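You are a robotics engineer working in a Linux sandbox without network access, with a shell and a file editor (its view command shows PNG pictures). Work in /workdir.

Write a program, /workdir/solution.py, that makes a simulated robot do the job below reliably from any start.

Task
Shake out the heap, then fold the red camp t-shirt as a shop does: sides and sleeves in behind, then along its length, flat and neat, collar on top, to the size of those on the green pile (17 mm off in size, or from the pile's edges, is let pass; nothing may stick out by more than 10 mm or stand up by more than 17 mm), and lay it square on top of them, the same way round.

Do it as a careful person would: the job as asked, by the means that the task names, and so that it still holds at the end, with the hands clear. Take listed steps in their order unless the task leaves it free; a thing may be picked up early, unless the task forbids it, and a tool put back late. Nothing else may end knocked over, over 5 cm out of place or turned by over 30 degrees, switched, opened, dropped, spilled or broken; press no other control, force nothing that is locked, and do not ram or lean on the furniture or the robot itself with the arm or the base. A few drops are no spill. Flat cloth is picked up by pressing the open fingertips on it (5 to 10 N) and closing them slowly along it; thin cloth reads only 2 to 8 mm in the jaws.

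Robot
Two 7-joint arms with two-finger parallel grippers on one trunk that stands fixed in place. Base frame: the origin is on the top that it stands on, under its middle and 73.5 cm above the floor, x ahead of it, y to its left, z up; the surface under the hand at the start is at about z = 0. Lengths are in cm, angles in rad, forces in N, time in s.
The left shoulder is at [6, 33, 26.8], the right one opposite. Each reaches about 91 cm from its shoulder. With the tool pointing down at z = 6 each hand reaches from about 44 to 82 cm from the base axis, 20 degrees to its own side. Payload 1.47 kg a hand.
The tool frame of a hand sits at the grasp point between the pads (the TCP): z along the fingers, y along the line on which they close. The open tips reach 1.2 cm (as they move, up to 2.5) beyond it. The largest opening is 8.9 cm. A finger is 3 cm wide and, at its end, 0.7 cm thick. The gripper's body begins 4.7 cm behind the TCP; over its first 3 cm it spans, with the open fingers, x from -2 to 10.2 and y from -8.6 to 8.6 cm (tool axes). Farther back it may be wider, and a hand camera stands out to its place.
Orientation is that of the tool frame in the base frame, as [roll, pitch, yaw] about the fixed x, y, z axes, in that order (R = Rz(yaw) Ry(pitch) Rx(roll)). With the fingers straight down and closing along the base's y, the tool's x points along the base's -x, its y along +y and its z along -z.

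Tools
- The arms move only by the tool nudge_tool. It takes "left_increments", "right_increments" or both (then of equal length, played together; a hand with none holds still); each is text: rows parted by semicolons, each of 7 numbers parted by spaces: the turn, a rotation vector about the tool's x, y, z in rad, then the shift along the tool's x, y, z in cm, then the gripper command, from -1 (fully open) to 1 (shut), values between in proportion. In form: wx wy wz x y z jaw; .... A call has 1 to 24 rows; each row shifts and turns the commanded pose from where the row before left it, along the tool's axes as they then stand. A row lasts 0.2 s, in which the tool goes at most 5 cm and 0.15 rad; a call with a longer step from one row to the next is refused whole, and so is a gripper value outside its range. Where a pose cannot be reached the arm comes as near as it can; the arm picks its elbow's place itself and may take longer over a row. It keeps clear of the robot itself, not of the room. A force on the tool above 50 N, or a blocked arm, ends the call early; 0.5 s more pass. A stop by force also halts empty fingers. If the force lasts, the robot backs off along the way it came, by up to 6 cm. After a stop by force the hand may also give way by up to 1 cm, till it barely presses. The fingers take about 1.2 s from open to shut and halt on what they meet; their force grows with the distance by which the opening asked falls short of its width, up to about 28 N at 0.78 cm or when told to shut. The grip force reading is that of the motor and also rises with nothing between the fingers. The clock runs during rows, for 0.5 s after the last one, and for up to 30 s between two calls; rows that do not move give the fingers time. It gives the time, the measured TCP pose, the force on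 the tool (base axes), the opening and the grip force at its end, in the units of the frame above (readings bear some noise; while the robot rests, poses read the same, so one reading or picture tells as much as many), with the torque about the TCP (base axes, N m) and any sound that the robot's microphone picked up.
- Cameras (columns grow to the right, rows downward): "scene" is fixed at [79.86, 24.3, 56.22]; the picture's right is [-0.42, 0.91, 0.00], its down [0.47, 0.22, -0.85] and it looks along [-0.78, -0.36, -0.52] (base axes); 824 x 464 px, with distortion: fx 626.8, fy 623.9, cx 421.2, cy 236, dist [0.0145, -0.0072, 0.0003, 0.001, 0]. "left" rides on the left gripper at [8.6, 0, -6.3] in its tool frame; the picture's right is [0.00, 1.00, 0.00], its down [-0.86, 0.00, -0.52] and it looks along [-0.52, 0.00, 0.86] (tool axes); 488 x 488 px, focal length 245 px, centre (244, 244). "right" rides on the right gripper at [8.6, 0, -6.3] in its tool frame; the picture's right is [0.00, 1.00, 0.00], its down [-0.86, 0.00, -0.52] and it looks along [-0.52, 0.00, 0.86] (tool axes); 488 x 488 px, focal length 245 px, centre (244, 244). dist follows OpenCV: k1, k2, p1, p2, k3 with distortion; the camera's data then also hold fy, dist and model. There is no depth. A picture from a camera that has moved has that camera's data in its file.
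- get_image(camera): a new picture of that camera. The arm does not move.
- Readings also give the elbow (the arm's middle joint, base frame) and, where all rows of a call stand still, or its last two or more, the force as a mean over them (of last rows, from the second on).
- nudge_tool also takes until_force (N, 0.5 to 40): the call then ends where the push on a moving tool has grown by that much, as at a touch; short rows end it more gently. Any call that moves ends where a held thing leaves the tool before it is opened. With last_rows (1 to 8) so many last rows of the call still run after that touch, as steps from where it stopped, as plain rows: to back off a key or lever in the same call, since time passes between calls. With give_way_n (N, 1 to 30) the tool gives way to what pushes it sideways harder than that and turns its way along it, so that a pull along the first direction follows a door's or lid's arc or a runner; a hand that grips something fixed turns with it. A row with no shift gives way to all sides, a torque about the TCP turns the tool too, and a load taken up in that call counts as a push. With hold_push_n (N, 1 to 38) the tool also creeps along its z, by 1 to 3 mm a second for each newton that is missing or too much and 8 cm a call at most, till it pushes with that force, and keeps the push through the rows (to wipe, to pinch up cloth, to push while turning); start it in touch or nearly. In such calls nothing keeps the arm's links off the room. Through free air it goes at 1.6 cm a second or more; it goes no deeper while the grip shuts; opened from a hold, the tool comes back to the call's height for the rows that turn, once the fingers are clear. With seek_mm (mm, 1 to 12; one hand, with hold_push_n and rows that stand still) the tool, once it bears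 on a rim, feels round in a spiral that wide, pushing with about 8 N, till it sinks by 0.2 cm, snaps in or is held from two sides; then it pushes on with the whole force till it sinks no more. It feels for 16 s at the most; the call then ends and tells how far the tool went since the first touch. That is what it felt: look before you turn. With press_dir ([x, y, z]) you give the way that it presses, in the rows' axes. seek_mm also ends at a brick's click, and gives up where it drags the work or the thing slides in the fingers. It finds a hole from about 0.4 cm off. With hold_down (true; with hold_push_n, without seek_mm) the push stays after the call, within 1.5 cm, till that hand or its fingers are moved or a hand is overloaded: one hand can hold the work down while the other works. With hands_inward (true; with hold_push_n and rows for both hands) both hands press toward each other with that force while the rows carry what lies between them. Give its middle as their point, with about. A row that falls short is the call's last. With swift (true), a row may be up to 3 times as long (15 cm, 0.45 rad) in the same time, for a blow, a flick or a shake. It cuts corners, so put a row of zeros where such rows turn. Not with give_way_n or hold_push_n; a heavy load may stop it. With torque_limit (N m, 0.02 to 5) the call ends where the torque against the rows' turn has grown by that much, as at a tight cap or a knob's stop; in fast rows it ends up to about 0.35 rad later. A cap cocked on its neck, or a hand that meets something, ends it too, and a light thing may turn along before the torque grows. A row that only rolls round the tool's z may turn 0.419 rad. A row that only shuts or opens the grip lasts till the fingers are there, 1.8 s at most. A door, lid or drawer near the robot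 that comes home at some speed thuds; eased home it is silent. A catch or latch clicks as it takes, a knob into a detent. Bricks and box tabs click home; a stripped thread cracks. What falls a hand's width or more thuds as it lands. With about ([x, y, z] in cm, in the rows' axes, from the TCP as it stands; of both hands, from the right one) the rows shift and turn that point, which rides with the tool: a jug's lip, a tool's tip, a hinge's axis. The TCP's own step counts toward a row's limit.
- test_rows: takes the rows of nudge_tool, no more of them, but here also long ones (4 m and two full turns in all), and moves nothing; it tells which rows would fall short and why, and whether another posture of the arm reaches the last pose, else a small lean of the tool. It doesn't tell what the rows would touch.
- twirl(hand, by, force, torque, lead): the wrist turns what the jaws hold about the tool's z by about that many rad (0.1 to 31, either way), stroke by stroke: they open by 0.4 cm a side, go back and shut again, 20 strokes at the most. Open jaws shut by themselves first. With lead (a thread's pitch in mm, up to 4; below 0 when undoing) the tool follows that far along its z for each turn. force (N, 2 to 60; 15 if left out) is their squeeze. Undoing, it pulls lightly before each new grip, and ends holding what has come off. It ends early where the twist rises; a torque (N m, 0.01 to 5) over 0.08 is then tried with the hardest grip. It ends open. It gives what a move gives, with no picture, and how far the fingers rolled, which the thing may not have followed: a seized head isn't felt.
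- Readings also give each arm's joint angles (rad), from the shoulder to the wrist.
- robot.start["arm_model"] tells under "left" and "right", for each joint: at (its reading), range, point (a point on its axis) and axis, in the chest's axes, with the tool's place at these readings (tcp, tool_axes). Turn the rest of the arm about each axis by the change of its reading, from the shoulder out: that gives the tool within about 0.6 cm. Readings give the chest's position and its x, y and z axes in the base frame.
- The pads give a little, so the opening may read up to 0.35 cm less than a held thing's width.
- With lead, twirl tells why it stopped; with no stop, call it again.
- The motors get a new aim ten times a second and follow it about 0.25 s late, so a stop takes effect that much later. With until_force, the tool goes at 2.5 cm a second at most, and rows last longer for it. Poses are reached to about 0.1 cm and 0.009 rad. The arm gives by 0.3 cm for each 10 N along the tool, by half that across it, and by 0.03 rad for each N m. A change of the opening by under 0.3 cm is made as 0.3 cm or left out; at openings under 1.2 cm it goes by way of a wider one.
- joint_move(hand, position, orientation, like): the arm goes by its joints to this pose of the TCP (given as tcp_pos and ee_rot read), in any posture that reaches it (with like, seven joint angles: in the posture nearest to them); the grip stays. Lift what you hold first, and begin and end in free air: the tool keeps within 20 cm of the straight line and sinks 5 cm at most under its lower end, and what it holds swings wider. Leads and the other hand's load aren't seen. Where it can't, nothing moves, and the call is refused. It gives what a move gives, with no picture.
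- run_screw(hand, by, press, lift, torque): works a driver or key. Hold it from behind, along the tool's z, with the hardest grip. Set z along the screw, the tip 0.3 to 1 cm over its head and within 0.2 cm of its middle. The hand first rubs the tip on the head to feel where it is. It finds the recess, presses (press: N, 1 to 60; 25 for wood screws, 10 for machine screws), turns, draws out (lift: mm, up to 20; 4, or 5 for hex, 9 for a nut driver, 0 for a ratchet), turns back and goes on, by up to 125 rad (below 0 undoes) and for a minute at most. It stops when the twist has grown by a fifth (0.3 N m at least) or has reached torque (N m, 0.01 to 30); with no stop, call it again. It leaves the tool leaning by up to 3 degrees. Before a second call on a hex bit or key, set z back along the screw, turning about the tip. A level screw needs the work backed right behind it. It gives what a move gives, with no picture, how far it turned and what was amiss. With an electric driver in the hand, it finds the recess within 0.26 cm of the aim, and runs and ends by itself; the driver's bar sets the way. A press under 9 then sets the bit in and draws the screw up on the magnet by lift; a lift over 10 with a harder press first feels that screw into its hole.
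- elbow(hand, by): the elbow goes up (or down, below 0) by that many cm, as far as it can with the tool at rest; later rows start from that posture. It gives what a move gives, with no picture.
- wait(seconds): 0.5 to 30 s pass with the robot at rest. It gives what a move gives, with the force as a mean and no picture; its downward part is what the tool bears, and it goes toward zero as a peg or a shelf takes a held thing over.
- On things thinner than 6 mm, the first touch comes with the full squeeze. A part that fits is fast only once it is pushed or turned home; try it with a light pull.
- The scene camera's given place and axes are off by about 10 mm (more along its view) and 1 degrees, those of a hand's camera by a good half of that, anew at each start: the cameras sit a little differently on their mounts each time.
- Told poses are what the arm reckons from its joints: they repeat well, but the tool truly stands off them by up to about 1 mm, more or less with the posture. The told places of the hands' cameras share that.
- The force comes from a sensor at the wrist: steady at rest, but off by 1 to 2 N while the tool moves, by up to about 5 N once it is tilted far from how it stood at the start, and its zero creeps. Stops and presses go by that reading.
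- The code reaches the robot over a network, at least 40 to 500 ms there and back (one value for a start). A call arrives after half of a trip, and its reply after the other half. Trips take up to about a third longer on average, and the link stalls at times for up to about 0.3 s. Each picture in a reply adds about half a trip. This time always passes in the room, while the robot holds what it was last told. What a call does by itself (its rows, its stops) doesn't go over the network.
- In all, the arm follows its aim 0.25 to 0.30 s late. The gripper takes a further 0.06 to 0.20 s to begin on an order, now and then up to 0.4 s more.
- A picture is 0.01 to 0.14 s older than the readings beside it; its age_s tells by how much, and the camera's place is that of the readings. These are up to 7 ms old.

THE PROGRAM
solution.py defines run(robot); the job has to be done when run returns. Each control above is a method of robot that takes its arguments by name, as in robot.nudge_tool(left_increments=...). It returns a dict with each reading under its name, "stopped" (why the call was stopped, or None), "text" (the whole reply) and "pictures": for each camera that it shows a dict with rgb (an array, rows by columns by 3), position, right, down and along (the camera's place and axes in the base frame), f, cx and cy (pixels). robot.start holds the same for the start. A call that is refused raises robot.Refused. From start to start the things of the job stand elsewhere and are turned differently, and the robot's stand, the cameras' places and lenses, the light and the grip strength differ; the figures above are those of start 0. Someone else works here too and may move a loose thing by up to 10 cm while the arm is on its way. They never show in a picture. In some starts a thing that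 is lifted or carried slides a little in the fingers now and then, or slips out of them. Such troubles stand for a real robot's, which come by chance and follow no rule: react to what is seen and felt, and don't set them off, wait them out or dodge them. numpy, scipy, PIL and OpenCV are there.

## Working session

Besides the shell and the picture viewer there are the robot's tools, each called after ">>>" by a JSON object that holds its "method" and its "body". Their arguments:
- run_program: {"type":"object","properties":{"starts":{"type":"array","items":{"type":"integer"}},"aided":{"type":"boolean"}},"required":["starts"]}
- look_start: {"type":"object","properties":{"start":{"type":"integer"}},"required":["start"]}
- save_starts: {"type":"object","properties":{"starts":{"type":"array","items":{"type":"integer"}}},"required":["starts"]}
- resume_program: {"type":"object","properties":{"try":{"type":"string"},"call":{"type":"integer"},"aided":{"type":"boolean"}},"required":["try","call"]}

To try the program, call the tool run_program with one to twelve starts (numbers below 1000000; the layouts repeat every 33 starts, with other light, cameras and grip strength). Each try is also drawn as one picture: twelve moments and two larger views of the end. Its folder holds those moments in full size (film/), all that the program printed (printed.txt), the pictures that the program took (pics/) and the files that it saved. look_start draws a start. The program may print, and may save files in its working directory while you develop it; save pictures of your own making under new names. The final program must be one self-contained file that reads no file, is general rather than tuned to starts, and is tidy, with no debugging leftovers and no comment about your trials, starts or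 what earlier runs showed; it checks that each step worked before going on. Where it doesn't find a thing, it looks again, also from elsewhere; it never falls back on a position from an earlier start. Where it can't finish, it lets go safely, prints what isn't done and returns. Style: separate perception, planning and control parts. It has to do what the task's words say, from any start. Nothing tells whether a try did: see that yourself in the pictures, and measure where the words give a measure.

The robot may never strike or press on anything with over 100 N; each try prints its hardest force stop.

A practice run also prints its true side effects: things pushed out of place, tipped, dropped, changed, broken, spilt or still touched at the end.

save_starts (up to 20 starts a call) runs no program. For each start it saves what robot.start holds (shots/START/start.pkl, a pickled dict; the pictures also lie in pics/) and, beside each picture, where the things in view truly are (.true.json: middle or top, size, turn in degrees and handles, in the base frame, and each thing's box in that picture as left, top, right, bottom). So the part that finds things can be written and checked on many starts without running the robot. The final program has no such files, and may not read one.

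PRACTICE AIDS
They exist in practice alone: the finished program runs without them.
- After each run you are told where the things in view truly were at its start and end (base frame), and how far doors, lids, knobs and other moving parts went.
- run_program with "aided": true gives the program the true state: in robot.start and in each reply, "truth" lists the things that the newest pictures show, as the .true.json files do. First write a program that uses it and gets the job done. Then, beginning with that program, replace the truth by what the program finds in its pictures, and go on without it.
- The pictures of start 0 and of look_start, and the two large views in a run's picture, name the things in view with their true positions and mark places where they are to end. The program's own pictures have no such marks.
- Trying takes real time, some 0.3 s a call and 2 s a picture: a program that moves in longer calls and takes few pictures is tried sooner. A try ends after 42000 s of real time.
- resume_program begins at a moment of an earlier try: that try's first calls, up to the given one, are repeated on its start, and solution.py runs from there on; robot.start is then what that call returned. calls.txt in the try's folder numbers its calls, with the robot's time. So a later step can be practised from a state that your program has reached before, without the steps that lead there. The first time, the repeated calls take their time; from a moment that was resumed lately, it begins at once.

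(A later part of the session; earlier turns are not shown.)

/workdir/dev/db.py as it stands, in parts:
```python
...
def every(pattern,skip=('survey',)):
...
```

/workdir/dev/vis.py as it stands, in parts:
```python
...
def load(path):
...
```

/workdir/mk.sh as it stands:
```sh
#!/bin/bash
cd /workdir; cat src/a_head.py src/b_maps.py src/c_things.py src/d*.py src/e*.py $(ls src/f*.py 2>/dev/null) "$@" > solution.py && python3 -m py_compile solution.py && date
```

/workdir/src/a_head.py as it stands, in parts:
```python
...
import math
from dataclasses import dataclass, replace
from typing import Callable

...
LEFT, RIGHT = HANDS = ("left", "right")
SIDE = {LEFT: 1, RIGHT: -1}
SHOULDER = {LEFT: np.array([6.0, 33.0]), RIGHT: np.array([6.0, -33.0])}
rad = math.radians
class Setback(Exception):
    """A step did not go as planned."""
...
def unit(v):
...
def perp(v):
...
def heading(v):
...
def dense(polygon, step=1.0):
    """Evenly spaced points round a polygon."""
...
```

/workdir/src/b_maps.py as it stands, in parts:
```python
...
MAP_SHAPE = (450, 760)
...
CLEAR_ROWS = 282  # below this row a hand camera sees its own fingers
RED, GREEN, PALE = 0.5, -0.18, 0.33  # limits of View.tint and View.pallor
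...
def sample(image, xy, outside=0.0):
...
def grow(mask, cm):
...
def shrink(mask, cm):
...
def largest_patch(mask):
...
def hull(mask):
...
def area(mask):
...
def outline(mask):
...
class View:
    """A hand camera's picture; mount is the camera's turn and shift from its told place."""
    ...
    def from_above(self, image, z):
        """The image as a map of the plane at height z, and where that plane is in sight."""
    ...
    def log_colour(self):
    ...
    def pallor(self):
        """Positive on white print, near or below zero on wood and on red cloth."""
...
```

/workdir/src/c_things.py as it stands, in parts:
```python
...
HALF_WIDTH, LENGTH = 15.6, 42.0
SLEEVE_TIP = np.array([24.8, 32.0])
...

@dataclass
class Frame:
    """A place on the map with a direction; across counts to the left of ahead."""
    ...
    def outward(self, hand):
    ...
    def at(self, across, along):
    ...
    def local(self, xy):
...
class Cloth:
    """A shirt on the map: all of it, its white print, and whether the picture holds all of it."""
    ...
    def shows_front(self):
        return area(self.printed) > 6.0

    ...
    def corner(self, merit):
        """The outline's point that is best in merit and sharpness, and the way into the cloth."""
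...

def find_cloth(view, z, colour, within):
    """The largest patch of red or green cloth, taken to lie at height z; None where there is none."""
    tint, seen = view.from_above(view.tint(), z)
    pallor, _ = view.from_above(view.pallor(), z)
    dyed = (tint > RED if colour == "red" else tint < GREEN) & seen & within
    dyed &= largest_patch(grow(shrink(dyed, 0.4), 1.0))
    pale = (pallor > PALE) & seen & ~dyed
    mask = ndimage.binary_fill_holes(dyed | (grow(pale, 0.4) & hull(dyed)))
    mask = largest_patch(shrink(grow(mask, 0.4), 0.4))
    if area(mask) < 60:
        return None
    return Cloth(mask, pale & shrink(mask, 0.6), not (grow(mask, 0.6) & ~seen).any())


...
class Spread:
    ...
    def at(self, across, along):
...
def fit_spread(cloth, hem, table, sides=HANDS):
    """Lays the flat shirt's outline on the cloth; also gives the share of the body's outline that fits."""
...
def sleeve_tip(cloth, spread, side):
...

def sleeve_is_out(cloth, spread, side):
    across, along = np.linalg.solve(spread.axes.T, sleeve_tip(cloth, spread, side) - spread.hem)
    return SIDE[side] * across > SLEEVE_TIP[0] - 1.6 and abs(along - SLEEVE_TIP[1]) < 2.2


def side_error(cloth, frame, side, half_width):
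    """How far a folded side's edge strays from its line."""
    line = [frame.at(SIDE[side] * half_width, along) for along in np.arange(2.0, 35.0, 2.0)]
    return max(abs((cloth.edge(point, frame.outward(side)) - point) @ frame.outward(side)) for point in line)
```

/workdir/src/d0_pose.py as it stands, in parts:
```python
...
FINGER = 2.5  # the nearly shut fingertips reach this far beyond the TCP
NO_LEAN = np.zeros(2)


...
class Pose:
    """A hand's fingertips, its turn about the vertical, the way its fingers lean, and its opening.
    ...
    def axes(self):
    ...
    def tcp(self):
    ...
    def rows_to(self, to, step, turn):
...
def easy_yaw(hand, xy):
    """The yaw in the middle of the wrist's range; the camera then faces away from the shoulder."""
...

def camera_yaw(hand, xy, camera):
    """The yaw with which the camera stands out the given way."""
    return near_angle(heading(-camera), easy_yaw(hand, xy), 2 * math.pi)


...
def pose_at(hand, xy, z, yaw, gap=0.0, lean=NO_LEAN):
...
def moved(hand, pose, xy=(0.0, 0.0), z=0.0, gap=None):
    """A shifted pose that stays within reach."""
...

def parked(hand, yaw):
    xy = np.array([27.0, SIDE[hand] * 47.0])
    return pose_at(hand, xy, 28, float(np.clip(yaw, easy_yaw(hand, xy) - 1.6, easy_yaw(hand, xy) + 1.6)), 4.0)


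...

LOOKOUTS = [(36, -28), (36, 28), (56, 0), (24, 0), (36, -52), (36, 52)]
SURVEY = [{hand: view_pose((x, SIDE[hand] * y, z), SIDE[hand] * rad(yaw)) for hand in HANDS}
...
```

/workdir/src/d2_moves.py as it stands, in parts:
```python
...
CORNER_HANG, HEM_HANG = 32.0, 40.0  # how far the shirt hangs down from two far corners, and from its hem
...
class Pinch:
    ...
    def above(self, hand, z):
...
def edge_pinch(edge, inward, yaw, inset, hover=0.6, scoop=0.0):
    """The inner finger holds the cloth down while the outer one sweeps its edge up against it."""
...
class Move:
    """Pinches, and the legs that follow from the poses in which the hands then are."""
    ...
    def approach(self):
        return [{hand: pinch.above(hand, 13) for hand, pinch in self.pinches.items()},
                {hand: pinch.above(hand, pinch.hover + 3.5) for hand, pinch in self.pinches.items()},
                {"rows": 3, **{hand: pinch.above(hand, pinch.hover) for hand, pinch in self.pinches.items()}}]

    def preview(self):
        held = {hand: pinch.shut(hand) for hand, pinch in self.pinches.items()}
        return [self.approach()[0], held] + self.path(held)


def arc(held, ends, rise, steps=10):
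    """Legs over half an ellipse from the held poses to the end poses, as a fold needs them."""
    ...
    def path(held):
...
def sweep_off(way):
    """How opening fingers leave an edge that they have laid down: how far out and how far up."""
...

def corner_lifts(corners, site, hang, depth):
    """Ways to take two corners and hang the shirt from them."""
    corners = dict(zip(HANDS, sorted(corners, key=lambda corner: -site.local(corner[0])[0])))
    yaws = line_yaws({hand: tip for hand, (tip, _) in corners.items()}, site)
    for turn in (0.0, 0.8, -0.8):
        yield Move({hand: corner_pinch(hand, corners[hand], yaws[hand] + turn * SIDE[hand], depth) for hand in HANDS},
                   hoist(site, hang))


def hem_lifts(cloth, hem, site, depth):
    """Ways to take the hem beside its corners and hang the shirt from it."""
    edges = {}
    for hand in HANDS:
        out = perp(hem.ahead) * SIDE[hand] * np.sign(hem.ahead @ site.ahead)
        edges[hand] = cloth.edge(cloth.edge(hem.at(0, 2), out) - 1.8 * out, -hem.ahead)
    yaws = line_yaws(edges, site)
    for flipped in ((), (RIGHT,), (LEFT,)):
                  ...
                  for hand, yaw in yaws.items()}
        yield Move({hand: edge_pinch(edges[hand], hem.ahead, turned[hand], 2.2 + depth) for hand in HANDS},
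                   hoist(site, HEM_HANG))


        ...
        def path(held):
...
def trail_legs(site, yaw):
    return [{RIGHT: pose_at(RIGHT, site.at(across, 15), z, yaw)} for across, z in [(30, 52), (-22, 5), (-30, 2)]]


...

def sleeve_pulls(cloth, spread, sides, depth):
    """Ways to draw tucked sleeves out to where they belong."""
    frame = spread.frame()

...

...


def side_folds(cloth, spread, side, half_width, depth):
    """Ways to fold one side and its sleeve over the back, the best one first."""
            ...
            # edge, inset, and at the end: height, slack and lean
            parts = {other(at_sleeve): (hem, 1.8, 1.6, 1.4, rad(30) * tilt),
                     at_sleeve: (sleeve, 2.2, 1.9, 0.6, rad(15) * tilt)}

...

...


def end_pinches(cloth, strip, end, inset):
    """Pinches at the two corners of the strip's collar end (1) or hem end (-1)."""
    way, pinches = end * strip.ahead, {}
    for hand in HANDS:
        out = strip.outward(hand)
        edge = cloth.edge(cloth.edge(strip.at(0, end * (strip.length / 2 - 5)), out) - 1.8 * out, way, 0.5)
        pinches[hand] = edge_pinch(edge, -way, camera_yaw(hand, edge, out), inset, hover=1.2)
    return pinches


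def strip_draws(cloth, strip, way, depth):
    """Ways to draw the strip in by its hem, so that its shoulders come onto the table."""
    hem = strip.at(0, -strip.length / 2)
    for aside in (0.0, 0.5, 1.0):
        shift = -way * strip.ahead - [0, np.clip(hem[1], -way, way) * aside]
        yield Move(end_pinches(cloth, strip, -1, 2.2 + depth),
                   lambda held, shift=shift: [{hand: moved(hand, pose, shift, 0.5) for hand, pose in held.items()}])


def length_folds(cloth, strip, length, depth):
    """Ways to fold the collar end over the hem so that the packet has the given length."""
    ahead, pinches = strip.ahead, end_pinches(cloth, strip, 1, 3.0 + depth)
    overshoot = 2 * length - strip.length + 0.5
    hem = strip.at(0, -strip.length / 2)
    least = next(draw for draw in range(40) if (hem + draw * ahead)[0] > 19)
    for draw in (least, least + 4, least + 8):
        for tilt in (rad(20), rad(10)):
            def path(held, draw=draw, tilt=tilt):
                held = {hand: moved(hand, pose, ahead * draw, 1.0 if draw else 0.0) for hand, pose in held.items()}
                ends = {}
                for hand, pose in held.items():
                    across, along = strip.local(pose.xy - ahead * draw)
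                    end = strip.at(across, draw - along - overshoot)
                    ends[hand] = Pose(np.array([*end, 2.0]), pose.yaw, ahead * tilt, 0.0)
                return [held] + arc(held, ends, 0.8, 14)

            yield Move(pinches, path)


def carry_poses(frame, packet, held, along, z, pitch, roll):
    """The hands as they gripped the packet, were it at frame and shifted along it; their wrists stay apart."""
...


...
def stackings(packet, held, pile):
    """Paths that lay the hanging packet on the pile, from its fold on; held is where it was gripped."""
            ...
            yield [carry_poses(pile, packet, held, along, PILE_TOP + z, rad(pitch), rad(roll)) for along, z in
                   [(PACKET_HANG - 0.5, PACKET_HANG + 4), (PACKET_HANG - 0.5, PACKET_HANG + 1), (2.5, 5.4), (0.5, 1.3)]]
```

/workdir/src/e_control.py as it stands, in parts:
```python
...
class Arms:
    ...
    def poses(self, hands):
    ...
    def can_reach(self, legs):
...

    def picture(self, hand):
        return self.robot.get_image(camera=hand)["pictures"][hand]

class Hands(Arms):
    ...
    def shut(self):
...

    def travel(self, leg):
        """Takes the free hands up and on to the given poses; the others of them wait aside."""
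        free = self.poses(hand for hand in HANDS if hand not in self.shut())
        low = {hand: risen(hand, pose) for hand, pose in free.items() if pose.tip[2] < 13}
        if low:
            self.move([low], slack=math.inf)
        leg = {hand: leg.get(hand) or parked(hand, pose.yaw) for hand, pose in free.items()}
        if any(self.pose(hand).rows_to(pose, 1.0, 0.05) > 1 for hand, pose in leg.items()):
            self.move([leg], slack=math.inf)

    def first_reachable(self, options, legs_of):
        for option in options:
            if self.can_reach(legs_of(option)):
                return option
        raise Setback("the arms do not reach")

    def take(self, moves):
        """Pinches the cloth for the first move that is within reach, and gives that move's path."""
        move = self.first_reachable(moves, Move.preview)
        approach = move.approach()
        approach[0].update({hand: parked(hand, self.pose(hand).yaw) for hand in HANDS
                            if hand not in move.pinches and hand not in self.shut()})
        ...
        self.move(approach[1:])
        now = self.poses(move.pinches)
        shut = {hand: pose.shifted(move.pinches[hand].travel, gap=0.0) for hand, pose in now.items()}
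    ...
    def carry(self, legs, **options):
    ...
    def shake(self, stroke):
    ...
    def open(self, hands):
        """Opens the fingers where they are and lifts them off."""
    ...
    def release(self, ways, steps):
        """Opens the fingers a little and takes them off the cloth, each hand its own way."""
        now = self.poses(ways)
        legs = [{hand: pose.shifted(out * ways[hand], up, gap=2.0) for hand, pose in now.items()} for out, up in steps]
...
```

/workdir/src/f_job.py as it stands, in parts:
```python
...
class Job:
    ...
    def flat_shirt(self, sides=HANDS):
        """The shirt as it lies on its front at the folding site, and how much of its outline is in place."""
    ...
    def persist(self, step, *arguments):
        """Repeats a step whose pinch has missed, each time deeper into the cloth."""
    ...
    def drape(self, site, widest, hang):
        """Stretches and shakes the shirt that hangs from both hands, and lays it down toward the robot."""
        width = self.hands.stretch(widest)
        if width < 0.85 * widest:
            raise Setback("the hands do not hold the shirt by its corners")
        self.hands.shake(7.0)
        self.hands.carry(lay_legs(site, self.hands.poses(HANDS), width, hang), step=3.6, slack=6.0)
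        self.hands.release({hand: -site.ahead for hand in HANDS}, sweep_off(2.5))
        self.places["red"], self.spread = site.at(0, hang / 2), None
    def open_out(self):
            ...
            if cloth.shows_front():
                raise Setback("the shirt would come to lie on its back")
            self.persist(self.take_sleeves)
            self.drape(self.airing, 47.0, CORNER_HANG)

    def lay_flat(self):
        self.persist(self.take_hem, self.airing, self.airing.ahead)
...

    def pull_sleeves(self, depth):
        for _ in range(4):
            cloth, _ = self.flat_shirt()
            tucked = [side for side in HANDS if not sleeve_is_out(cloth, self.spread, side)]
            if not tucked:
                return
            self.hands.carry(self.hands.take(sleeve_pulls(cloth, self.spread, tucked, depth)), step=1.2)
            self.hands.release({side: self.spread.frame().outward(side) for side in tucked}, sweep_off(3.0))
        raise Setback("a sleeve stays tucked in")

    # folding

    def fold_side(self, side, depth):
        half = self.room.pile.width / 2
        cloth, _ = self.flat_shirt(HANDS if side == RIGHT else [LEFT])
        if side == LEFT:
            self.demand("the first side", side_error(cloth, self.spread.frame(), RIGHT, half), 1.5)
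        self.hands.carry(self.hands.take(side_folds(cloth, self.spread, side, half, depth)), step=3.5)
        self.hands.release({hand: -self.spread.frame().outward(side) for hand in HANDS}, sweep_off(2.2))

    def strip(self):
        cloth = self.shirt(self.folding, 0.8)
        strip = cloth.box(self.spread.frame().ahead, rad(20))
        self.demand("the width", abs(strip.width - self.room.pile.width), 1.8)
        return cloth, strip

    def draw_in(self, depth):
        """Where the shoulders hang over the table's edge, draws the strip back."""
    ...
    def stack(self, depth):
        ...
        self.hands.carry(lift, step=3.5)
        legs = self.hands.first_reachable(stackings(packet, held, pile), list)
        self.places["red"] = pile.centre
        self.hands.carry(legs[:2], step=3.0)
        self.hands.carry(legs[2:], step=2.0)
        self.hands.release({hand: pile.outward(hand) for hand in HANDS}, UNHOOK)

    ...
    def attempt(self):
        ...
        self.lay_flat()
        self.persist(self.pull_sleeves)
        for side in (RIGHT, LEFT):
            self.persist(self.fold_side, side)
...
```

```bash
cd /workdir && grep wall runs/029_start8/printed.txt runs/030_start6/printed.txt; sed -n 2,18p runs/029_start8/printed.txt | cut -c1-600
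```

```text
runs/029_start8/printed.txt:wall 1798802814.8245776
runs/029_start8/printed.txt:wall 1798802899.8796072
runs/030_start6/printed.txt:wall 1798802936.3554761
runs/030_start6/printed.txt:wall 1798803018.223565
left {'at': [1.06046, -0.44227, -0.3906, 2.0361, -0.1604, 1.51756, -2.4288], 'range': [[-3.05433, 3.05433], [-2.02458, 2.05949], [-3.05433, 3.05433], [-0.05236, 3.15905], [-3.05433, 3.05433], [-1.65806, 3.10669], [-3.05433, 3.05433]], 'point': [[6.0, 33.0, 0.0], [6.0, 33.0, 0.0], [-0.12, 43.94, 26.48], [3.76, 41.09, 28.56], [30.77, 19.42, 34.42], [30.77, 19.42, 34.42], [36.5, 14.41, 24.73]], 'axis': [[0.0, 0.0, -1.0], [0.8726, 0.4884, 0.0], [0.209, -0.3734, -0.9038], [0.6388, 0.7519, -0.1629], [-0.7555, 0.6531, 0.0519], [0.6539, 0.7566, -0.0035], [0.0013, 0.0035, 1.0]], 'slides': [False, False
right {'at': [1.34844, -0.64403, -0.78173, 2.16264, -0.43895, 1.47777, -2.4206], 'range': [[-3.05433, 3.05433], [-2.02458, 2.05949], [-3.05433, 3.05433], [-0.05236, 3.15905], [-3.05433, 3.05433], [-1.65806, 3.10669], [-3.05433, 3.05433]], 'point': [[6.0, -33.0, 0.0], [6.0, -33.0, 0.0], [2.12, -50.16, 23.44], [6.39, -48.07, 25.67], [34.67, -27.6, 29.49], [34.67, -27.6, 29.49], [40.38, -22.59, 19.79]], 'axis': [[0.0, 0.0, 1.0], [-0.9754, 0.2205, 0.0], [-0.1324, -0.5856, 0.7997], [-0.5679, 0.7061, 0.423], [0.7481, 0.6571, -0.0926], [-0.66, 0.7513, -0.0002], [0.0004, 0.0, -1.0]], 'slides': [False,
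left [27. 47. 28.] dt 3.6 like [-0.59 -0.3   0.    2.1   0.    1.3   0.  ] got [-0.592, -0.791, 0.002, 2.468, 0.002, 1.468, 0.0] e [-8.2, 23.41, 51.09] err [ 0.01  0.   -0.02] 0.004 None
right [ 27. -47.  28.] dt 3.7 like [-0.59 -0.3   0.    2.1   0.    1.3  -0.  ] got [-0.59, -0.798, 0.0, 2.471, 0.002, 1.466, 0.0] e [-8.39, -23.41, 51.0] err [-0.07 -0.01  0.04] -0.002 None
left [ 16. -20.  15.] REFUSED it found no way there; nothing moved
left [29.  0. 47.] dt 2.8 like [ 0.97 -0.3   0.    2.1   0.    1.3   0.97] got [0.689, -0.253, 0.333, 1.543, -0.12, 1.712, 0.993] e [3.0, 33.31, 56.4] err [-0.02 -0.05 -0.01] 0.0 None
left [50. 10. 15.] dt 3.2 like [ 0.48 -0.3   0.    2.1   0.    1.3  -1.  ] got [0.461, 0.143, 0.023, 2.025, -0.007, 0.976, -0.991] e [14.3, 28.7, 55.12] err [-0.02  0.02  0.  ] 0.004 None
left [29.  0. 47.] dt 3.2 like [ 0.97 -0.3   0.    2.1   0.    1.3   0.97] got [0.653, -0.255, 0.361, 1.541, -0.113, 1.714, 0.986] e [2.81, 33.11, 56.41] err [-0.03 -0.01  0.  ] 0.002 None
left [14. 12. 15.] dt 2.4 like [ 1.21 -0.3   0.    2.1   0.    1.3   2.  ] got [0.586, -1.04, 0.564, 2.864, 0.504, 1.279, 1.531] e [-14.7, 43.39, 45.4] err [ 0.02  0.04 -0.05] -0.001 None
left [29.  0. 47.] dt 2.5 like [ 0.97 -0.3   0.    2.1   0.    1.3   0.97] got [0.689, -0.25, 0.33, 1.541, -0.12, 1.714, 0.988] e [3.0, 33.2, 56.38] err [ 0.04 -0.03 -0.01] -0.002 None
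left [23. 37. 14.] dt 2.6 like [-0.23 -0.3   0.    2.1   0.    1.3   0.  ] got [0.037, -1.223, -0.255, 3.019, -0.248, 1.339, 0.239] e [-19.81, 35.3, 41.51] err [ 0.03 -0.02 -0.02] 0.003 None
left [29.  0. 47.] dt 2.8 like [ 0.97 -0.3   0.    2.1   0.    1.3   0.97] got [0.695, -0.253, 0.325, 1.545, -0.119, 1.714, 0.99] e [3.0, 33.28, 56.39] err [-0.04  0.03 -0.02] -0.0 None
left [ 60. -10.  15.] dt 2.2 like [ 0.67 -0.3   0.    2.1   0.    1.3   0.  ] got [0.665, 0.846, 0.014, 0.96, -0.009, 1.306, 0.002] e [25.99, 17.3, 42.3] err [-0.03  0.06 -0.05] -0.002 None
left [29.  0. 47.] dt 2.2 like [ 0.97 -0.3   0.    2.1   0.    1.3   0.97] got [0.744, -0.25, 0.29, 1.543, -0.133, 1.714, 1.004] e [3.19, 33.51, 56.39] err [-0.02  0.03 -0.01] 0.002 None
left [24. 42. 14.] dt 4.4 like [-0.46 -0.3   0.    2.1   0.    1.3  -2.5 ] got [0.082, -1.138, -0.518, 2.941, -0.48, 1.314, -2.056] e [-18.41, 37.61, 43.31] err [-0.03 -0.01 -0.03] 0.001 None
left [29.  0. 47.] dt 4.4 like [ 0.97 -0.3   0.    2.1   0.    1.3   0.97] got [0.682, -0.251, 0.335, 1.539, -0.115, 1.716, 0.99] e [2.98, 33.19, 56.4] err [-0.04 -0.03  0.  ] 0.0 None
left [27. 47. 28.] dt 2.6 like [-0.59 -0.3   0.    2.1   0.    1.3   0.  ] got [-0.592, -0.794, -0.002, 2.471, 0.003, 1.466, -0.005] e [-8.3, 23.41, 51.1] err [-0.07 -0.   -0.02] 0.0 None
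```

```bash
cd /workdir && sed -n '/stack\/take/,$p' runs/028_start14/log.txt | head -16 | cut -c1-420; python3 - <<'EOF'
import pickle,numpy as np
L=pickle.load(open('dev/layouts.pkl','rb'))
for k in sorted(L):
    p=L[k]['pile']; c,a=np.array(p[0]),-np.array(p[1]); 
    l=np.array([-a[1],a[0]]); gl=c-5*a+7.3*l; gr=c-5*a-7.3*l
    print(k,c.round(),round(np.degrees(np.arctan2(a[1],a[0]))),'rL',np.linalg.norm(gl-[6,33]).round(),'rR',np.linalg.norm(gr-[6,-33]).round(), end=' | ' if k%2==0 else '\n')
EOF
```

```text
[113] stack/take t=259.1 real=2420 | l [25.6,-0.9,15.3] F[0.0,0.1,0.3] g4.32 e56 | r [25.6,-21.1,15.3] F[-0.3,0.0,0.5] g4.23 e30 
[114] stack/take t=260.7 real=2427 | l [25.7,-1.1,4.2] F[0.7,0.0,0.4] g4.32 e55 | r [25.6,-21.0,4.2] F[-0.3,-0.1,0.6] g4.23 e33 
[115] stack/take t=263.4 real=2474 | l [25.7,-3.5,3.2] F[0.2,1.2,3.2] g0.49 e54 | r [25.7,-18.9,3.5] F[-0.5,-0.5,3.6] g0.43 e33 
[116] stack/carry t=266.2 real=2535 | l [39.1,-3.4,28.7] F[0.4,0.1,-0.6] g0.43 e56 | r [39.1,-18.9,28.6] F[-0.4,0.3,0.3] g0.43 e39 
[117] test first_reachable/can_reach
[118] stack/carry t=271.8 real=2641 | l [24.7,38.0,24.8] F[0.2,0.3,-0.1] g0.43 e26 | r [37.5,29.3,24.9] F[-0.5,0.2,0.1] g0.43 e44 
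[119] stack/carry t=275.2 real=2733 | l [17.1,24.5,8.8] F[0.2,0.9,1.7] g0.41 e43 | r [29.7,15.9,8.1] F[-0.7,0.3,0.6] g0.43 e49 
[120] stack/release t=276.8 real=2765 | l [16.3,24.9,9.3] F[0.0,0.0,0.4] g2.0 e40 | r [30.6,15.4,8.4] F[-0.5,-0.2,0.5] g2.03 e49 STOP stopped in row 5 (left hand): the arm was blocked (arm near the robot's body); the commanded pose is now the measured one left hand out of reach, approached as far as the arm can: row 5 (row 5: the arm would meet the robot's body; short by 0.7 cm and 0.0 rad)
## Starting again: stopped in row 5 (left hand): the arm was blocked (arm near the robot's body); the commanded pose is now the measured one
[121] put_down/travel t=278.8 real=2794 | l [21.7,20.8,16.4] F[-17.8,25.4,-10.6] g1.59 e42 | r [31.0,15.3,17.5] F[17.6,-25.0,11.0] g1.68 e54  right hand out of reach, approached as far as the arm can: row 7 (row 7: the arm would meet the other arm; short by 0.8 cm and 0.07 rad)
[122] put_down/travel t=282.9 real=2798 | l [28.1,46.2,31.6] F[-0.1,0.1,0.1] g4.0 e36 | r [25.1,-45.3,32.2] F[-0.4,0.2,0.5] g4.0 e37 
[123] put_down/travel t=283.7 real=2798 | l [27.0,46.9,30.5] F[-0.1,-0.1,-0.1] g4.0 e34 | r [27.0,-46.9,30.5] F[-0.3,0.2,0.4] g4.0 e37 
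[124] look/travel t=286.6 real=2801 | l [18.2,25.2,49.9] F[0.2,0.0,0.3] g4.0 e47 | r [27.0,-47.1,30.6] F[-0.4,0.0,0.6] g4.0 e37 
[125] look left seek/look [[[20.8, 29.4, 5.7], [20.0, 23.2, 5.2], [26.8, 26.7, 6.4], [31.8, 26.0, 5.2]], [20.8, 17.1, 5.2], 0.29, 9.3]
[126] test first_reachable/can_reach
[127] trail/take t=291.1 real=2810 | l [26.9,47.1,30.5] F[0.4,0.3,0.4] g4.0 e27 | r [26.4,26.9,20.6] F[-0.4,0.4,0.5] g4.0 e48 
0 [36. 44.] 28 rL 27.0 rR 74.0 | 1 [52. 41.] 12 rL 42.0 rR 79.0
2 [34. 51.] -19 rL 37.0 rR 82.0 | 3 [40. 24.] 26 rL 27.0 rR 59.0
4 [54. 28.] -23 rL 46.0 rR 69.0 | 5 [42. 38.] 14 rL 32.0 rR 71.0
6 [50. 42.] 14 rL 40.0 rR 78.0 | 7 [45. 35.] 18 rL 33.0 rR 70.0
8 [52. 41.] -14 rL 45.0 rR 78.0 | 9 [44. 30.] 16 rL 31.0 rR 65.0
10 [51. 24.] -23 rL 43.0 rR 64.0 | 11 [50. 38.] 16 rL 38.0 rR 75.0
12 [32. 12.] 22 rL 24.0 rR 43.0 | 13 [44. 36.] 0 rL 34.0 rR 70.0
14 [25. 25.] 58 rL 13.0 rR 55.0 | 15 [29. 14.] 38 rL 22.0 rR 45.0
16 [50. 27.] 13 rL 38.0 rR 66.0 | 17 [49. 28.] 2 rL 38.0 rR 66.0
18 [29. 26.] 15 rL 17.0 rR 55.0 | 19 [50. 32.] 3 rL 39.0 rR 70.0
20 [29. 30.] 5 rL 18.0 rR 58.0 | 21 [35. 29.] 3 rL 24.0 rR 60.0
23 [51. 27.] -4 rL 40.0 rR 66.0
24 [44. 27.] -20 rL 36.0 rR 63.0 | 25 [28. 20.] -13 rL 20.0 rR 50.0
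26 [39. 33.] 26 rL 25.0 rR 65.0 | 27 [42. 40.] 34 rL 30.0 rR 74.0
28 [40. 40.] -11 rL 34.0 rR 72.0 | 29 [53. 47.] -12 rL 49.0 rR 84.0
30 [33. 28.] -18 rL 25.0 rR 59.0 | 31 [57. 10.] -23 rL 52.0 rR 58.0
32 [39. 22.] -2 rL 28.0 rR 55.0 | 
```

```bash
cd /workdir/dev && cat > /tmp/a.py <<'EOF'
import sys; sys.path.insert(0,'/workdir/dev')
from db import *
items=[]
for lab,v,c,t,T,N in every('028_*'):
    items.append((lab,v,t,T,N))
    tint,seen=v.from_above(v.tint(),0.6); pal,_=v.from_above(v.pallor(),0.6)
    lc=v.log_colour(); bl,_=v.from_above(lc[...,2]-np.median(lc[:CLEAR_ROWS,:,2]),0.6)
    dyed=(tint>RED)&seen&grow(T,6); dyed&=largest_patch(grow(shrink(dyed,0.4),1.0))
    pale=(pal>PALE)&seen&~dyed
    n,L=cv2.connectedComponents(grow(pale,0.4).astype(np.uint8)); h=hull(dyed); out=[]
    for k in np.unique(L[h]):
        if k==0: continue
        m=L==k; a=area(m&h&pale)
        if a<2: continue
        ring=grow(m,0.6)&~m
        out.append(f"(a{a:.0f}/{area(m&pale):.0f} p{np.percentile(pal[m&pale&h],75):.2f} b{np.percentile(bl[m&pale&h],75):.2f} r{dyed[ring].mean():.2f})")
    if out: print(lab,*out)
pickle.dump([(l,v.hand,v.picture,t,np.packbits(T),N['mounts'],N.get('airing'),N.get('folding')) for l,v,t,T,N in items],open('/tmp/items.pkl','wb'))
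EOF
python3 /tmp/a.py
```

```text
028_0#50 (a2/10 p0.34 b0.62 r0.07)
028_0#108 (a35/35 p0.61 b0.99 r1.00) (a3/4 p0.34 b0.63 r0.00)
028_1#113 (a77/77 p0.57 b0.92 r0.95)
028_14#125 (a7/54 p0.66 b0.33 r0.41) (a109/109 p0.65 b1.05 r1.00)
028_14#136 (a30/42 p0.57 b0.79 r0.59)
028_18#77 (a9/126 p0.60 b0.92 r0.16) (a80/80 p0.60 b0.93 r0.99)
028_18#116 (a3/124 p0.56 b0.64 r0.11)
028_18#129 (a9/582 p0.64 b0.42 r0.03)
028_20#50 (a73/73 p0.65 b1.00 r0.72)
028_25#28 (a6/7 p0.40 b0.65 r0.66)
028_25#59 (a2/2 p0.36 b0.63 r0.78) (a20/20 p0.63 b0.92 r0.99)
028_25#80 (a12/145 p0.62 b0.94 r0.00) (a14/14 p0.58 b0.89 r0.98)
028_25#105 (a11/140 p0.62 b0.88 r0.16)
028_29#50 (a7/19 p0.38 b0.65 r0.05)
028_29#63 (a13/23 p0.39 b0.66 r0.07)
028_29#76 (a10/30 p0.39 b0.67 r0.08)
028_29#100 (a24/24 p0.64 b1.01 r1.00) (a8/13 p0.36 b0.62 r0.10)
028_29#114 (a3/4 p0.34 b0.58 r0.06) (a11/25 p0.38 b0.65 r0.10)
028_3#51 (a3/21 p0.36 b0.56 r0.03)
028_3#64 (a3/27 p0.38 b0.61 r0.06)
028_3#87 (a4/6 p0.37 b0.59 r0.10)
028_3#96 (a4/590 p0.60 b0.41 r0.00)
028_3#105 (a33/601 p0.63 b0.30 r0.10)
028_6#63 (a84/84 p0.58 b0.95 r1.00)
028_6#115 (a79/79 p0.56 b0.78 r0.95)
028_8#50 (a50/50 p0.52 b0.81 r0.70)
028_9#99 (a93/93 p0.69 b1.14 r1.00)
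028_9#123 (a87/87 p0.68 b1.05 r1.00)
```

```bash
cd /workdir && python3 - <<'EOF'
import re
p='src/c_things.py'; s=open(p).read()
old=s[s.index('def find_cloth'):s.index('@dataclass\nclass Spread')]
new='''def enclosed(patches, cloth):
    """Those of the patches that the cloth surrounds for the most part."""
    count, labels = cv2.connectedComponents(patches.astype(np.uint8))
    rims = np.where(patches, 0, ndimage.maximum_filter(labels, 7))
    shares = np.bincount(rims.ravel(), cloth.ravel(), count) / np.maximum(np.bincount(rims.ravel(), minlength=count), 1)
    return patches & (shares > 0.55)[labels]


def find_cloth(view, z, colour, within):
    """The largest patch of red or green cloth, taken to lie at height z; None where there is none."""
    tint, seen = view.from_above(view.tint(), z)
    pallor, _ = view.from_above(view.pallor(), z)
    dyed = (tint > RED if colour == "red" else tint < GREEN) & seen & within
    dyed &= largest_patch(grow(shrink(dyed, 0.4), 1.0))
    pale = (pallor > PALE) & seen & ~dyed
    mask = ndimage.binary_fill_holes(dyed | (enclosed(grow(pale, 0.4), dyed) & hull(dyed)))
    mask = largest_patch(shrink(grow(mask, 0.4), 0.4))
    if area(mask) < 60:
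        return None
    return Cloth(mask, pale & shrink(mask, 0.6), not (grow(mask, 0.6) & ~seen).any())


def find_hem(cloth, outward):
    """The hem's middle and the way into the body, where the cloth ends in a hem on the given side."""
    a, b = (cloth.corner(lambda points: points @ (outward + side * perp(outward)))[0] for side in (1, -1))
    inward, width = perp(unit(b - a)), np.linalg.norm(b - a)
    hem = Frame((a + b) / 2, -np.sign(inward @ outward) * inward)
    across, along = hem.local(outline(cloth.mask)).T
    rim = along[(np.abs(across) < width / 2 - 4) & (along < 12)]
    cuts = [across[np.abs(along - depth) < 0.3] for depth in (4, 11, 18)]
    if not (24 < width < 35 and len(rim) and all(len(cut) for cut in cuts)):
        return None
    tube = all(26 < np.ptp(cut) < 34 and abs(cut.max() + cut.min()) < 10 for cut in cuts)
    return hem if tube and np.ptp(rim) < 2.0 else None


'''
s=s.replace(old,new).replace("return area(self.printed) > 6.0","return area(self.printed) > 9.0")
open(p,'w').write(s)
EOF
cat > /tmp/b.py <<'EOF'
import sys; sys.path.insert(0,'/workdir/dev')
from sh import *
for l,h,pic,t,T,M,A,F in pickle.load(open('/tmp/items.pkl','rb')):
    T=np.unpackbits(T).reshape(MAP_SHAPE)>0; v=View(h,pic,M[h]); c=find_cloth(v,0.6,'red',grow(T,6)); out=[]
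    HH=np.array(t['own_corners'])[:2,:2]; 
    for sgn in (1,-1):
        hem=find_hem(c,sgn*A['ahead'])
        if hem: out.append(f"{sgn:+d} err {np.linalg.norm(hem.centre-HH.mean(0)):.1f}")
    w=np.linalg.norm(HH[0]-HH[1])
    if out or (w>26 and t['lies_open']>0.6) or area(c.printed)>2: print(l,f"open {t['lies_open']} w {w:.0f} print {area(c.printed):.0f}",out)
EOF
python3 /tmp/b.py
```

```text
028_0#50 open 0.73 w 30 print 0 ['+1 err 0.6']
028_0#64 open 0.93 w 28 print 0 ['-1 err 1.4']
028_0#74 open 0.96 w 28 print 0 ['-1 err 1.5']
028_0#108 open 0.66 w 29 print 35 []
028_1#63 open 0.67 w 31 print 0 ['+1 err 0.0']
028_1#76 open 0.93 w 31 print 0 ['-1 err 0.2']
028_1#113 open 0.31 w 12 print 77 []
028_14#65 open 0.68 w 30 print 0 ['+1 err 0.3']
028_14#78 open 0.96 w 30 print 0 ['-1 err 0.3']
028_14#125 open 0.29 w 6 print 109 []
028_14#136 open 0.29 w 4 print 27 []
028_18#77 open 0.69 w 25 print 80 []
028_18#102 open 0.63 w 31 print 0 []
028_18#116 open 0.76 w 32 print 0 ['+1 err 0.4']
028_18#129 open 0.95 w 31 print 0 ['-1 err 0.2']
028_20#50 open 0.68 w 30 print 71 ['+1 err 0.2']
028_20#64 open 0.97 w 30 print 0 ['-1 err 0.9']
028_20#74 open 0.96 w 30 print 0 ['-1 err 0.8']
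028_25#28 open 0.37 w 17 print 5 []
028_25#59 open 0.39 w 22 print 22 []
028_25#80 open 0.54 w 28 print 15 []
028_29#63 open 0.7 w 30 print 0 ['+1 err 0.1']
028_29#76 open 0.96 w 31 print 0 ['-1 err 0.2']
028_29#100 open 0.64 w 32 print 24 []
028_29#114 open 0.87 w 27 print 0 []
028_3#64 open 0.73 w 29 print 0 ['+1 err 0.4']
028_3#77 open 0.91 w 30 print 0 ['-1 err 0.5']
028_3#87 open 0.89 w 30 print 0 ['-1 err 0.4']
028_3#96 open 0.91 w 30 print 0 ['-1 err 0.4']
028_3#105 open 0.9 w 30 print 0 ['-1 err 0.6']
028_6#63 open 0.85 w 26 print 84 ['+1 err 0.8']
028_6#115 open 0.32 w 1 print 79 []
028_8#50 open 0.44 w 28 print 48 []
028_9#27 open 0.28 w 4 print 2 []
028_9#86 open 0.62 w 28 print 0 []
028_9#99 open 0.88 w 31 print 93 ['+1 err 0.8']
028_9#123 open 0.64 w 21 print 87 []
```

```bash
cd /workdir && cp -r src old/src_028 && python3 - <<'EOF'
def edit(p,*pairs):
    s=open(p).read()
    for a,b in pairs:
        if isinstance(a,tuple): a=s[s.index(a[0]):s.index(a[1],s.index(a[0])) if a[1] else None]
        assert s.count(a)==1,(p,a,s.count(a))
        s=s.replace(a,b)
    open(p,'w').write(s)
open('dev/ed.py','w').write('''def edit(p,*pairs):
    p='/workdir/'+p; s=open(p).read()
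    for a,b in pairs:
        if isinstance(a,tuple): a=s[s.index(a[0]):s.index(a[1],s.index(a[0])) if a[1] else None]
        assert s.count(a)==1,(p,a,s.count(a))
        s=s.replace(a,b)
    open(p,'w').write(s)
''')
edit('src/d0_pose.py',
("NO_LEAN = np.zeros(2)\n","CLEAR_HEIGHT = 16.0  # free hands travel at least this high\nNO_LEAN = np.zeros(2)\n"),
("def camera_yaw(",'''def wrist_turn(hand, pose):
    return SIDE[hand] * (pose.yaw - easy_yaw(hand, pose.xy))


def posture(hand, pose):
    """Joint angles near which the arm holds a pose with its elbow up."""
    return [-SIDE[hand] * heading(pose.xy - SHOULDER[hand]), -0.3, 0.0, 2.1, 0.0, 1.3, float(wrist_turn(hand, pose))]


def camera_yaw('''),
(("def parked(","LOOKOUTS"),'''def parked(hand):
    xy = np.array([27.0, SIDE[hand] * 47.0])
    return pose_at(hand, xy, 28, easy_yaw(hand, xy), 4.0)


'''))
edit('src/d2_moves.py',
("pinch.above(hand, 13)","pinch.above(hand, CLEAR_HEIGHT)"),
('''        return [self.approach()[0], held] + self.path(held)
''','''        return [held] + self.path(held)

    def suits_wrists(self):
        return all(abs(wrist_turn(hand, pose)) < 3.0 for leg in self.preview() for hand, pose in leg.items())
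'''),
("def corner_lifts(",'''def retreats(hand, pose, way, steps):
    """Ways for an opening hand to leave the cloth by the given steps; the later ones need less room."""
    for share in (1.0, 0.6, 0.3, 0.0):
        yield [{hand: moved(hand, pose, share * out * way, up, gap=2.0)} for out, up in steps]


def corner_lifts('''),
("turned[hand], 2.2 + depth)","turned[hand], 3.0 + depth)"),
("site.at(across, 15), z, yaw)} for across, z in [(30, 52), (-22, 5), (-30, 2)]]","site.at(across, 16), z, yaw)} for across, z in [(30, 52), (-20, 5), (-28, 2)]]"),
(("def sleeve_pulls(","def side_folds("),'''def sleeve_pulls(cloth, spread, depth):
    """Ways to draw both sleeves out to where they belong."""
    frame = spread.frame()

    def path(held):
        goals = {hand: spread.at(SIDE[hand] * 22.6, 30.6) for hand in HANDS}
        return [{hand: pose_at(hand, pose.xy + share * (goals[hand] - pose.xy), z, pose.yaw) for hand, pose in held.items()}
                for share, z in [(0.35, 2.2), (1.0, 0.9)]]

    for camera in (frame.ahead, -frame.ahead):
        pinches = {}
        for hand in HANDS:
            out = frame.outward(hand)
            edge = cloth.edge(sleeve_tip(cloth, spread, hand) - 1.5 * frame.ahead, out, 0.8)
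            inset = np.clip(abs(frame.local(edge)[0]) - HALF_WIDTH, 1.7, 2.2)
            pinches[hand] = edge_pinch(edge, -out, camera_yaw(hand, edge, camera), inset + depth)
        yield Move(pinches, path)


'''),
("(hem, 1.8, 1.6, 1.4, rad(30) * tilt)","(hem, 1.8, 1.6, -0.5, rad(30) * tilt)"),
("(sleeve, 2.2, 1.9, 0.6, rad(15) * tilt)","(sleeve, 2.2, 1.9, -0.8, rad(15) * tilt)"),
(("def end_pinches(","def carry_poses("),'''def end_pinches(cloth, strip, end, inset):
    """Ways to pinch the two corners of the strip's collar end (1) or hem end (-1)."""
    way = end * strip.ahead
    for cameras in ((LEFT, RIGHT), (RIGHT, RIGHT), (LEFT, LEFT)):
        pinches = {}
        for hand, camera in zip(HANDS, cameras):
            out = strip.outward(hand)
            edge = cloth.edge(cloth.edge(strip.at(0, end * (strip.length / 2 - 5)), out) - 1.8 * out, way, 0.5)
            pinches[hand] = edge_pinch(edge, -way, camera_yaw(hand, edge, strip.outward(camera)), inset, hover=1.2)
        yield pinches


def strip_draws(cloth, strip, way, depth):
    """Ways to draw the strip in by its hem, so that its shoulders come onto the table."""
    hem = strip.at(0, -strip.length / 2)
    for pinches, aside in product(end_pinches(cloth, strip, -1, 2.6 + depth), (0.0, 0.5, 1.0)):
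        shift = -way * strip.ahead - [0, np.clip(hem[1], -way, way) * aside]
        yield Move(pinches, lambda held, shift=shift: [{hand: moved(hand, pose, shift, 0.5) for hand, pose in held.items()}])


def length_folds(cloth, strip, length, depth):
    """Ways to fold the collar end over the hem so that the packet has the given length."""
    ahead, hem = strip.ahead, strip.at(0, -strip.length / 2)
    overshoot = 2 * length - strip.length + 2.6
    least = next(draw for draw in range(40) if (hem + draw * ahead)[0] > 20)
    for pinches, draw, tilt in product(end_pinches(cloth, strip, 1, 3.0 + depth), least + np.array([0, 4, 8]), (20, 10)):
        def path(held, draw=draw, tilt=tilt):
            held = {hand: moved(hand, pose, ahead * draw, 1.0 if draw else 0.0) for hand, pose in held.items()}
            ends = {}
            for hand, pose in held.items():
                across, along = strip.local(pose.xy - ahead * draw)
                end = strip.at(across, draw - along - overshoot)
                ends[hand] = Pose(np.array([*end, 2.0]), pose.yaw, ahead * rad(tilt), 0.0)
            return [held] + arc(held, ends, 0.8, 14)

        yield Move(pinches, path)


'''),
("(2.5, 5.4), (0.5, 1.3)]]","(2.0, 5.4), (0.0, 1.3)]]"))
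edit('src/a_head.py',("from typing import","from itertools import product\nfrom typing import"))
edit('src/c_things.py',("def side_error(",'''def find_strip(cloth, ahead):
    """The box of the shirt with its sides folded in, on the line through the middles of its two ends."""
    box = cloth.box(ahead, rad(20))
    hem, shoulders = (sum(cloth.edge(box.at(0, along), box.outward(hand), 2.5) for hand in HANDS) / 2
                      for along in (4 - box.length / 2, box.length / 2 - 8))
    axis = unit(shoulders - hem)
    return replace(box, centre=hem + axis * ((box.centre - hem) @ axis), ahead=axis)


def side_error('''),
(("def sleeve_is_out","def find_strip"),'''def sleeve_cover(cloth, spread):
    """How much of its place the less spread sleeve covers, between 0 and 1."""
    corners = np.array([[HALF_WIDTH, 26.5], [19.0, 25.2], SLEEVE_TIP - [0.6, 0.2], [HALF_WIDTH, 36.2]])
    inside = np.vstack([dense(corners.mean(0) + (corners - corners.mean(0)) * share, 0.5) for share in (1.0, 0.8, 0.6)])
    return min(sample(cloth.mask, spread.hem + inside * [side, 1] @ spread.axes).mean() for side in (1, -1))


'''))
edit('src/e_control.py',
("    def picture(self",'''    def swing(self, hand, pose):
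        """Takes a hand to a pose by the joints, elbow up, unless the arm finds no way."""
        try:
            self.reply = self.robot.joint_move(hand=hand, position=pose.tcp().tolist(), like=posture(hand, pose),
                                               orientation=Rotation.from_matrix(pose.axes()).as_euler("xyz").tolist())
        except self.robot.Refused:
            return
        if self.reply["stopped"]:
            raise Setback(self.reply["stopped"])

    def raise_elbows(self):
        for hand in HANDS:
            if abs(self.reply[hand + "_joint angles"][2]) > 0.8:
                with suppress(self.robot.Refused):
                    self.reply = self.robot.elbow(hand=hand, by=25)

    def picture(self'''),
(("    def travel(self","    def first_reachable"),'''    def travel(self, leg):
        """Takes the free hands up and on to the given poses, or else aside; tells whether they got there."""
        free = self.poses(hand for hand in HANDS if hand not in self.shut())
        low = {hand: moved(hand, pose, z=CLEAR_HEIGHT - pose.tip[2])
               for hand, pose in free.items() if pose.tip[2] < CLEAR_HEIGHT - 2}
        if low:
            self.move([low], slack=math.inf)
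        goals = {hand: leg.get(hand) or parked(hand) for hand in sorted(free, key=lambda hand: (hand in leg, -free[hand].tip[2]))}

        def away():
            return {hand: pose for hand, pose in goals.items() if self.pose(hand).rows_to(pose, 1.5, 0.1) > 1}

        for _ in range(2):
            for hand, pose in away().items():
                self.swing(hand, pose)
        if away() and self.can_reach([away()]):
            self.move([away()], slack=math.inf)
            self.raise_elbows()
        return not any(hand in leg for hand in away())

'''),
(("    def first_reachable","        now = self.poses(move.pinches)"),'''    def first_reachable(self, paths):
        for legs in paths:
            if self.can_reach(legs):
                return legs
        raise Setback("the arms do not reach")

    def take(self, moves):
        """Pinches the cloth for the first move that is within reach, and gives that move's path."""
        for move in moves:
            if move.suits_wrists() and self.travel(move.approach()[0]) and self.can_reach(move.preview()):
                break
        else:
            raise Setback("the arms do not reach")
        self.move(move.approach()[1:])
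'''),
(("        now = self.poses(ways)",None),'''        legs = [{"rows": 3}] + [{} for _ in steps[1:]]
        for hand, way in ways.items():
            options = list(retreats(hand, self.pose(hand), way, steps))
            for leg, part in zip(legs, next(filter(self.can_reach, options), options[-1])):
                leg.update(part)
        self.move(legs, step=1.6, slack=math.inf)
'''))
edit('src/a_head.py',("from dataclasses","from contextlib import suppress\nfrom dataclasses"))
edit('src/f_job.py',
('''        if width < 0.85 * widest:
            raise Setback("the hands do not hold the shirt by its corners")
        self.hands.shake(7.0)
''','''        self.hands.shake(7.0)
        self.hands.raise_elbows()
'''),
("{hand: -site.ahead for hand in HANDS}, sweep_off(2.5))","{hand: -site.ahead for hand in HANDS}, sweep_off(3.2))"),
('''                raise Setback("the shirt would come to lie on its back")
''','''                raise Setback("the shirt would come to lie on its back")
            if area(cloth.mask) < 560:
                raise Setback("the shirt has not come open")
'''),
(("    def lay_flat","    # folding"),'''    def pull_sleeves(self, depth):
        cloth, _ = self.flat_shirt()
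        self.hands.carry(self.hands.take(sleeve_pulls(cloth, self.spread, depth)), step=1.2)
        self.hands.release({hand: self.spread.frame().outward(hand) for hand in HANDS}, sweep_off(3.0))

    def smooth_out(self):
        """Draws the sleeves out where need be; tells whether the shirt then lies flat."""
        for least_cover in (0.93, 0.8, 0.7):
            cloth, share = self.flat_shirt()
            if share < 0.8:
                return False
            print(f"laid out: {share:.2f} of the outline is in place, sleeves {sleeve_cover(cloth, self.spread):.2f}")
            if sleeve_cover(cloth, self.spread) > least_cover:
                return True
            if least_cover > 0.7:
                self.persist(self.pull_sleeves)
        return False

    def lay_flat(self):
        for site, side in [(self.airing, 1), (self.folding, -1), (self.folding, -1)]:
            self.persist(self.take_hem, site, side * site.ahead)
            self.drape(self.folding, 28.8, HEM_HANG)
            if self.smooth_out():
                return
        raise Setback("the shirt does not lie flat")

'''),
("        self.persist(self.pull_sleeves)\n        for side in","        for side in"),
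("strip = cloth.box(self.spread.frame().ahead, rad(20))","strip = find_strip(cloth, self.spread.frame().ahead)"),
('''        legs = self.hands.first_reachable(stackings(packet, held, pile), list)
''','''        legs = self.hands.first_reachable(stackings(packet, held, pile))
'''),
('''        self.hands.carry(legs[2:], step=2.0)
''','''        self.hands.raise_elbows()
        self.hands.carry(legs[2:], step=2.0)
'''))
EOF
cat > /tmp/b.py <<'EOF'
import sys; sys.path.insert(0,'/workdir/dev')
from sh import *
for l,h,pic,t,T,M,A,F in pickle.load(open('/tmp/items.pkl','rb')):
    T=np.unpackbits(T).reshape(MAP_SHAPE)>0; v=View(h,pic,M[h]); c=find_cloth(v,0.5,'red',grow(T,6))
    hem=find_hem(c,-F['ahead'])
    if hem:
        S,share=fit_spread(c,hem,T); print(l,t['top_z'],f"share {share:.2f} cover {sleeve_cover(c,S):.2f}",np.round(np.linalg.norm(S.axes,axis=1),3))
    elif 0.4<t['lies_open']<0.7: print('   ',l,t['lies_open'],round(area(c.mask)))
EOF
python3 /tmp/b.py
```

```text
028_0#64 2.8 share 0.99 cover 0.69 [0.979 1.039]
028_0#74 1.8 share 0.92 cover 0.97 [1.015 1.018]
    028_0#108 0.66 938
    028_1#50 0.63 914
    028_1#63 0.67 976
028_1#76 2.5 share 1.00 cover 0.90 [0.982 1.019]
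    028_1#96 0.56 829
    028_14#50 0.64 932
    028_14#65 0.68 972
028_14#78 1.8 share 1.00 cover 0.94 [0.997 1.027]
    028_14#98 0.57 820
    028_18#45 0.44 617
    028_18#56 0.48 674
    028_18#77 0.69 976
    028_18#102 0.63 899
028_18#129 3.3 share 1.00 cover 0.44 [1.002 1.021]
    028_20#50 0.68 992
028_20#64 2.2 share 0.99 cover 0.81 [1.008 1.046]
028_20#74 1.9 share 0.96 cover 0.92 [1.022 1.021]
    028_20#93 0.54 751
    028_20#102 0.56 814
    028_25#45 0.49 693
    028_25#80 0.54 772
    028_25#105 0.53 766
    028_29#50 0.65 949
028_29#76 2.9 share 1.00 cover 0.74 [1.002 1.033]
    028_29#100 0.64 926
    028_3#51 0.67 964
028_3#77 3.0 share 1.00 cover 0.44 [0.995 1.036]
028_3#87 2.5 share 1.00 cover 0.55 [1.    0.964]
028_3#96 2.6 share 1.00 cover 0.61 [0.993 0.992]
028_3#105 2.8 share 1.00 cover 0.69 [0.985 0.993]
    028_6#50 0.65 953
    028_8#50 0.44 635
    028_8#87 0.49 682
    028_8#115 0.42 607
    028_9#86 0.62 888
    028_9#123 0.64 920
```

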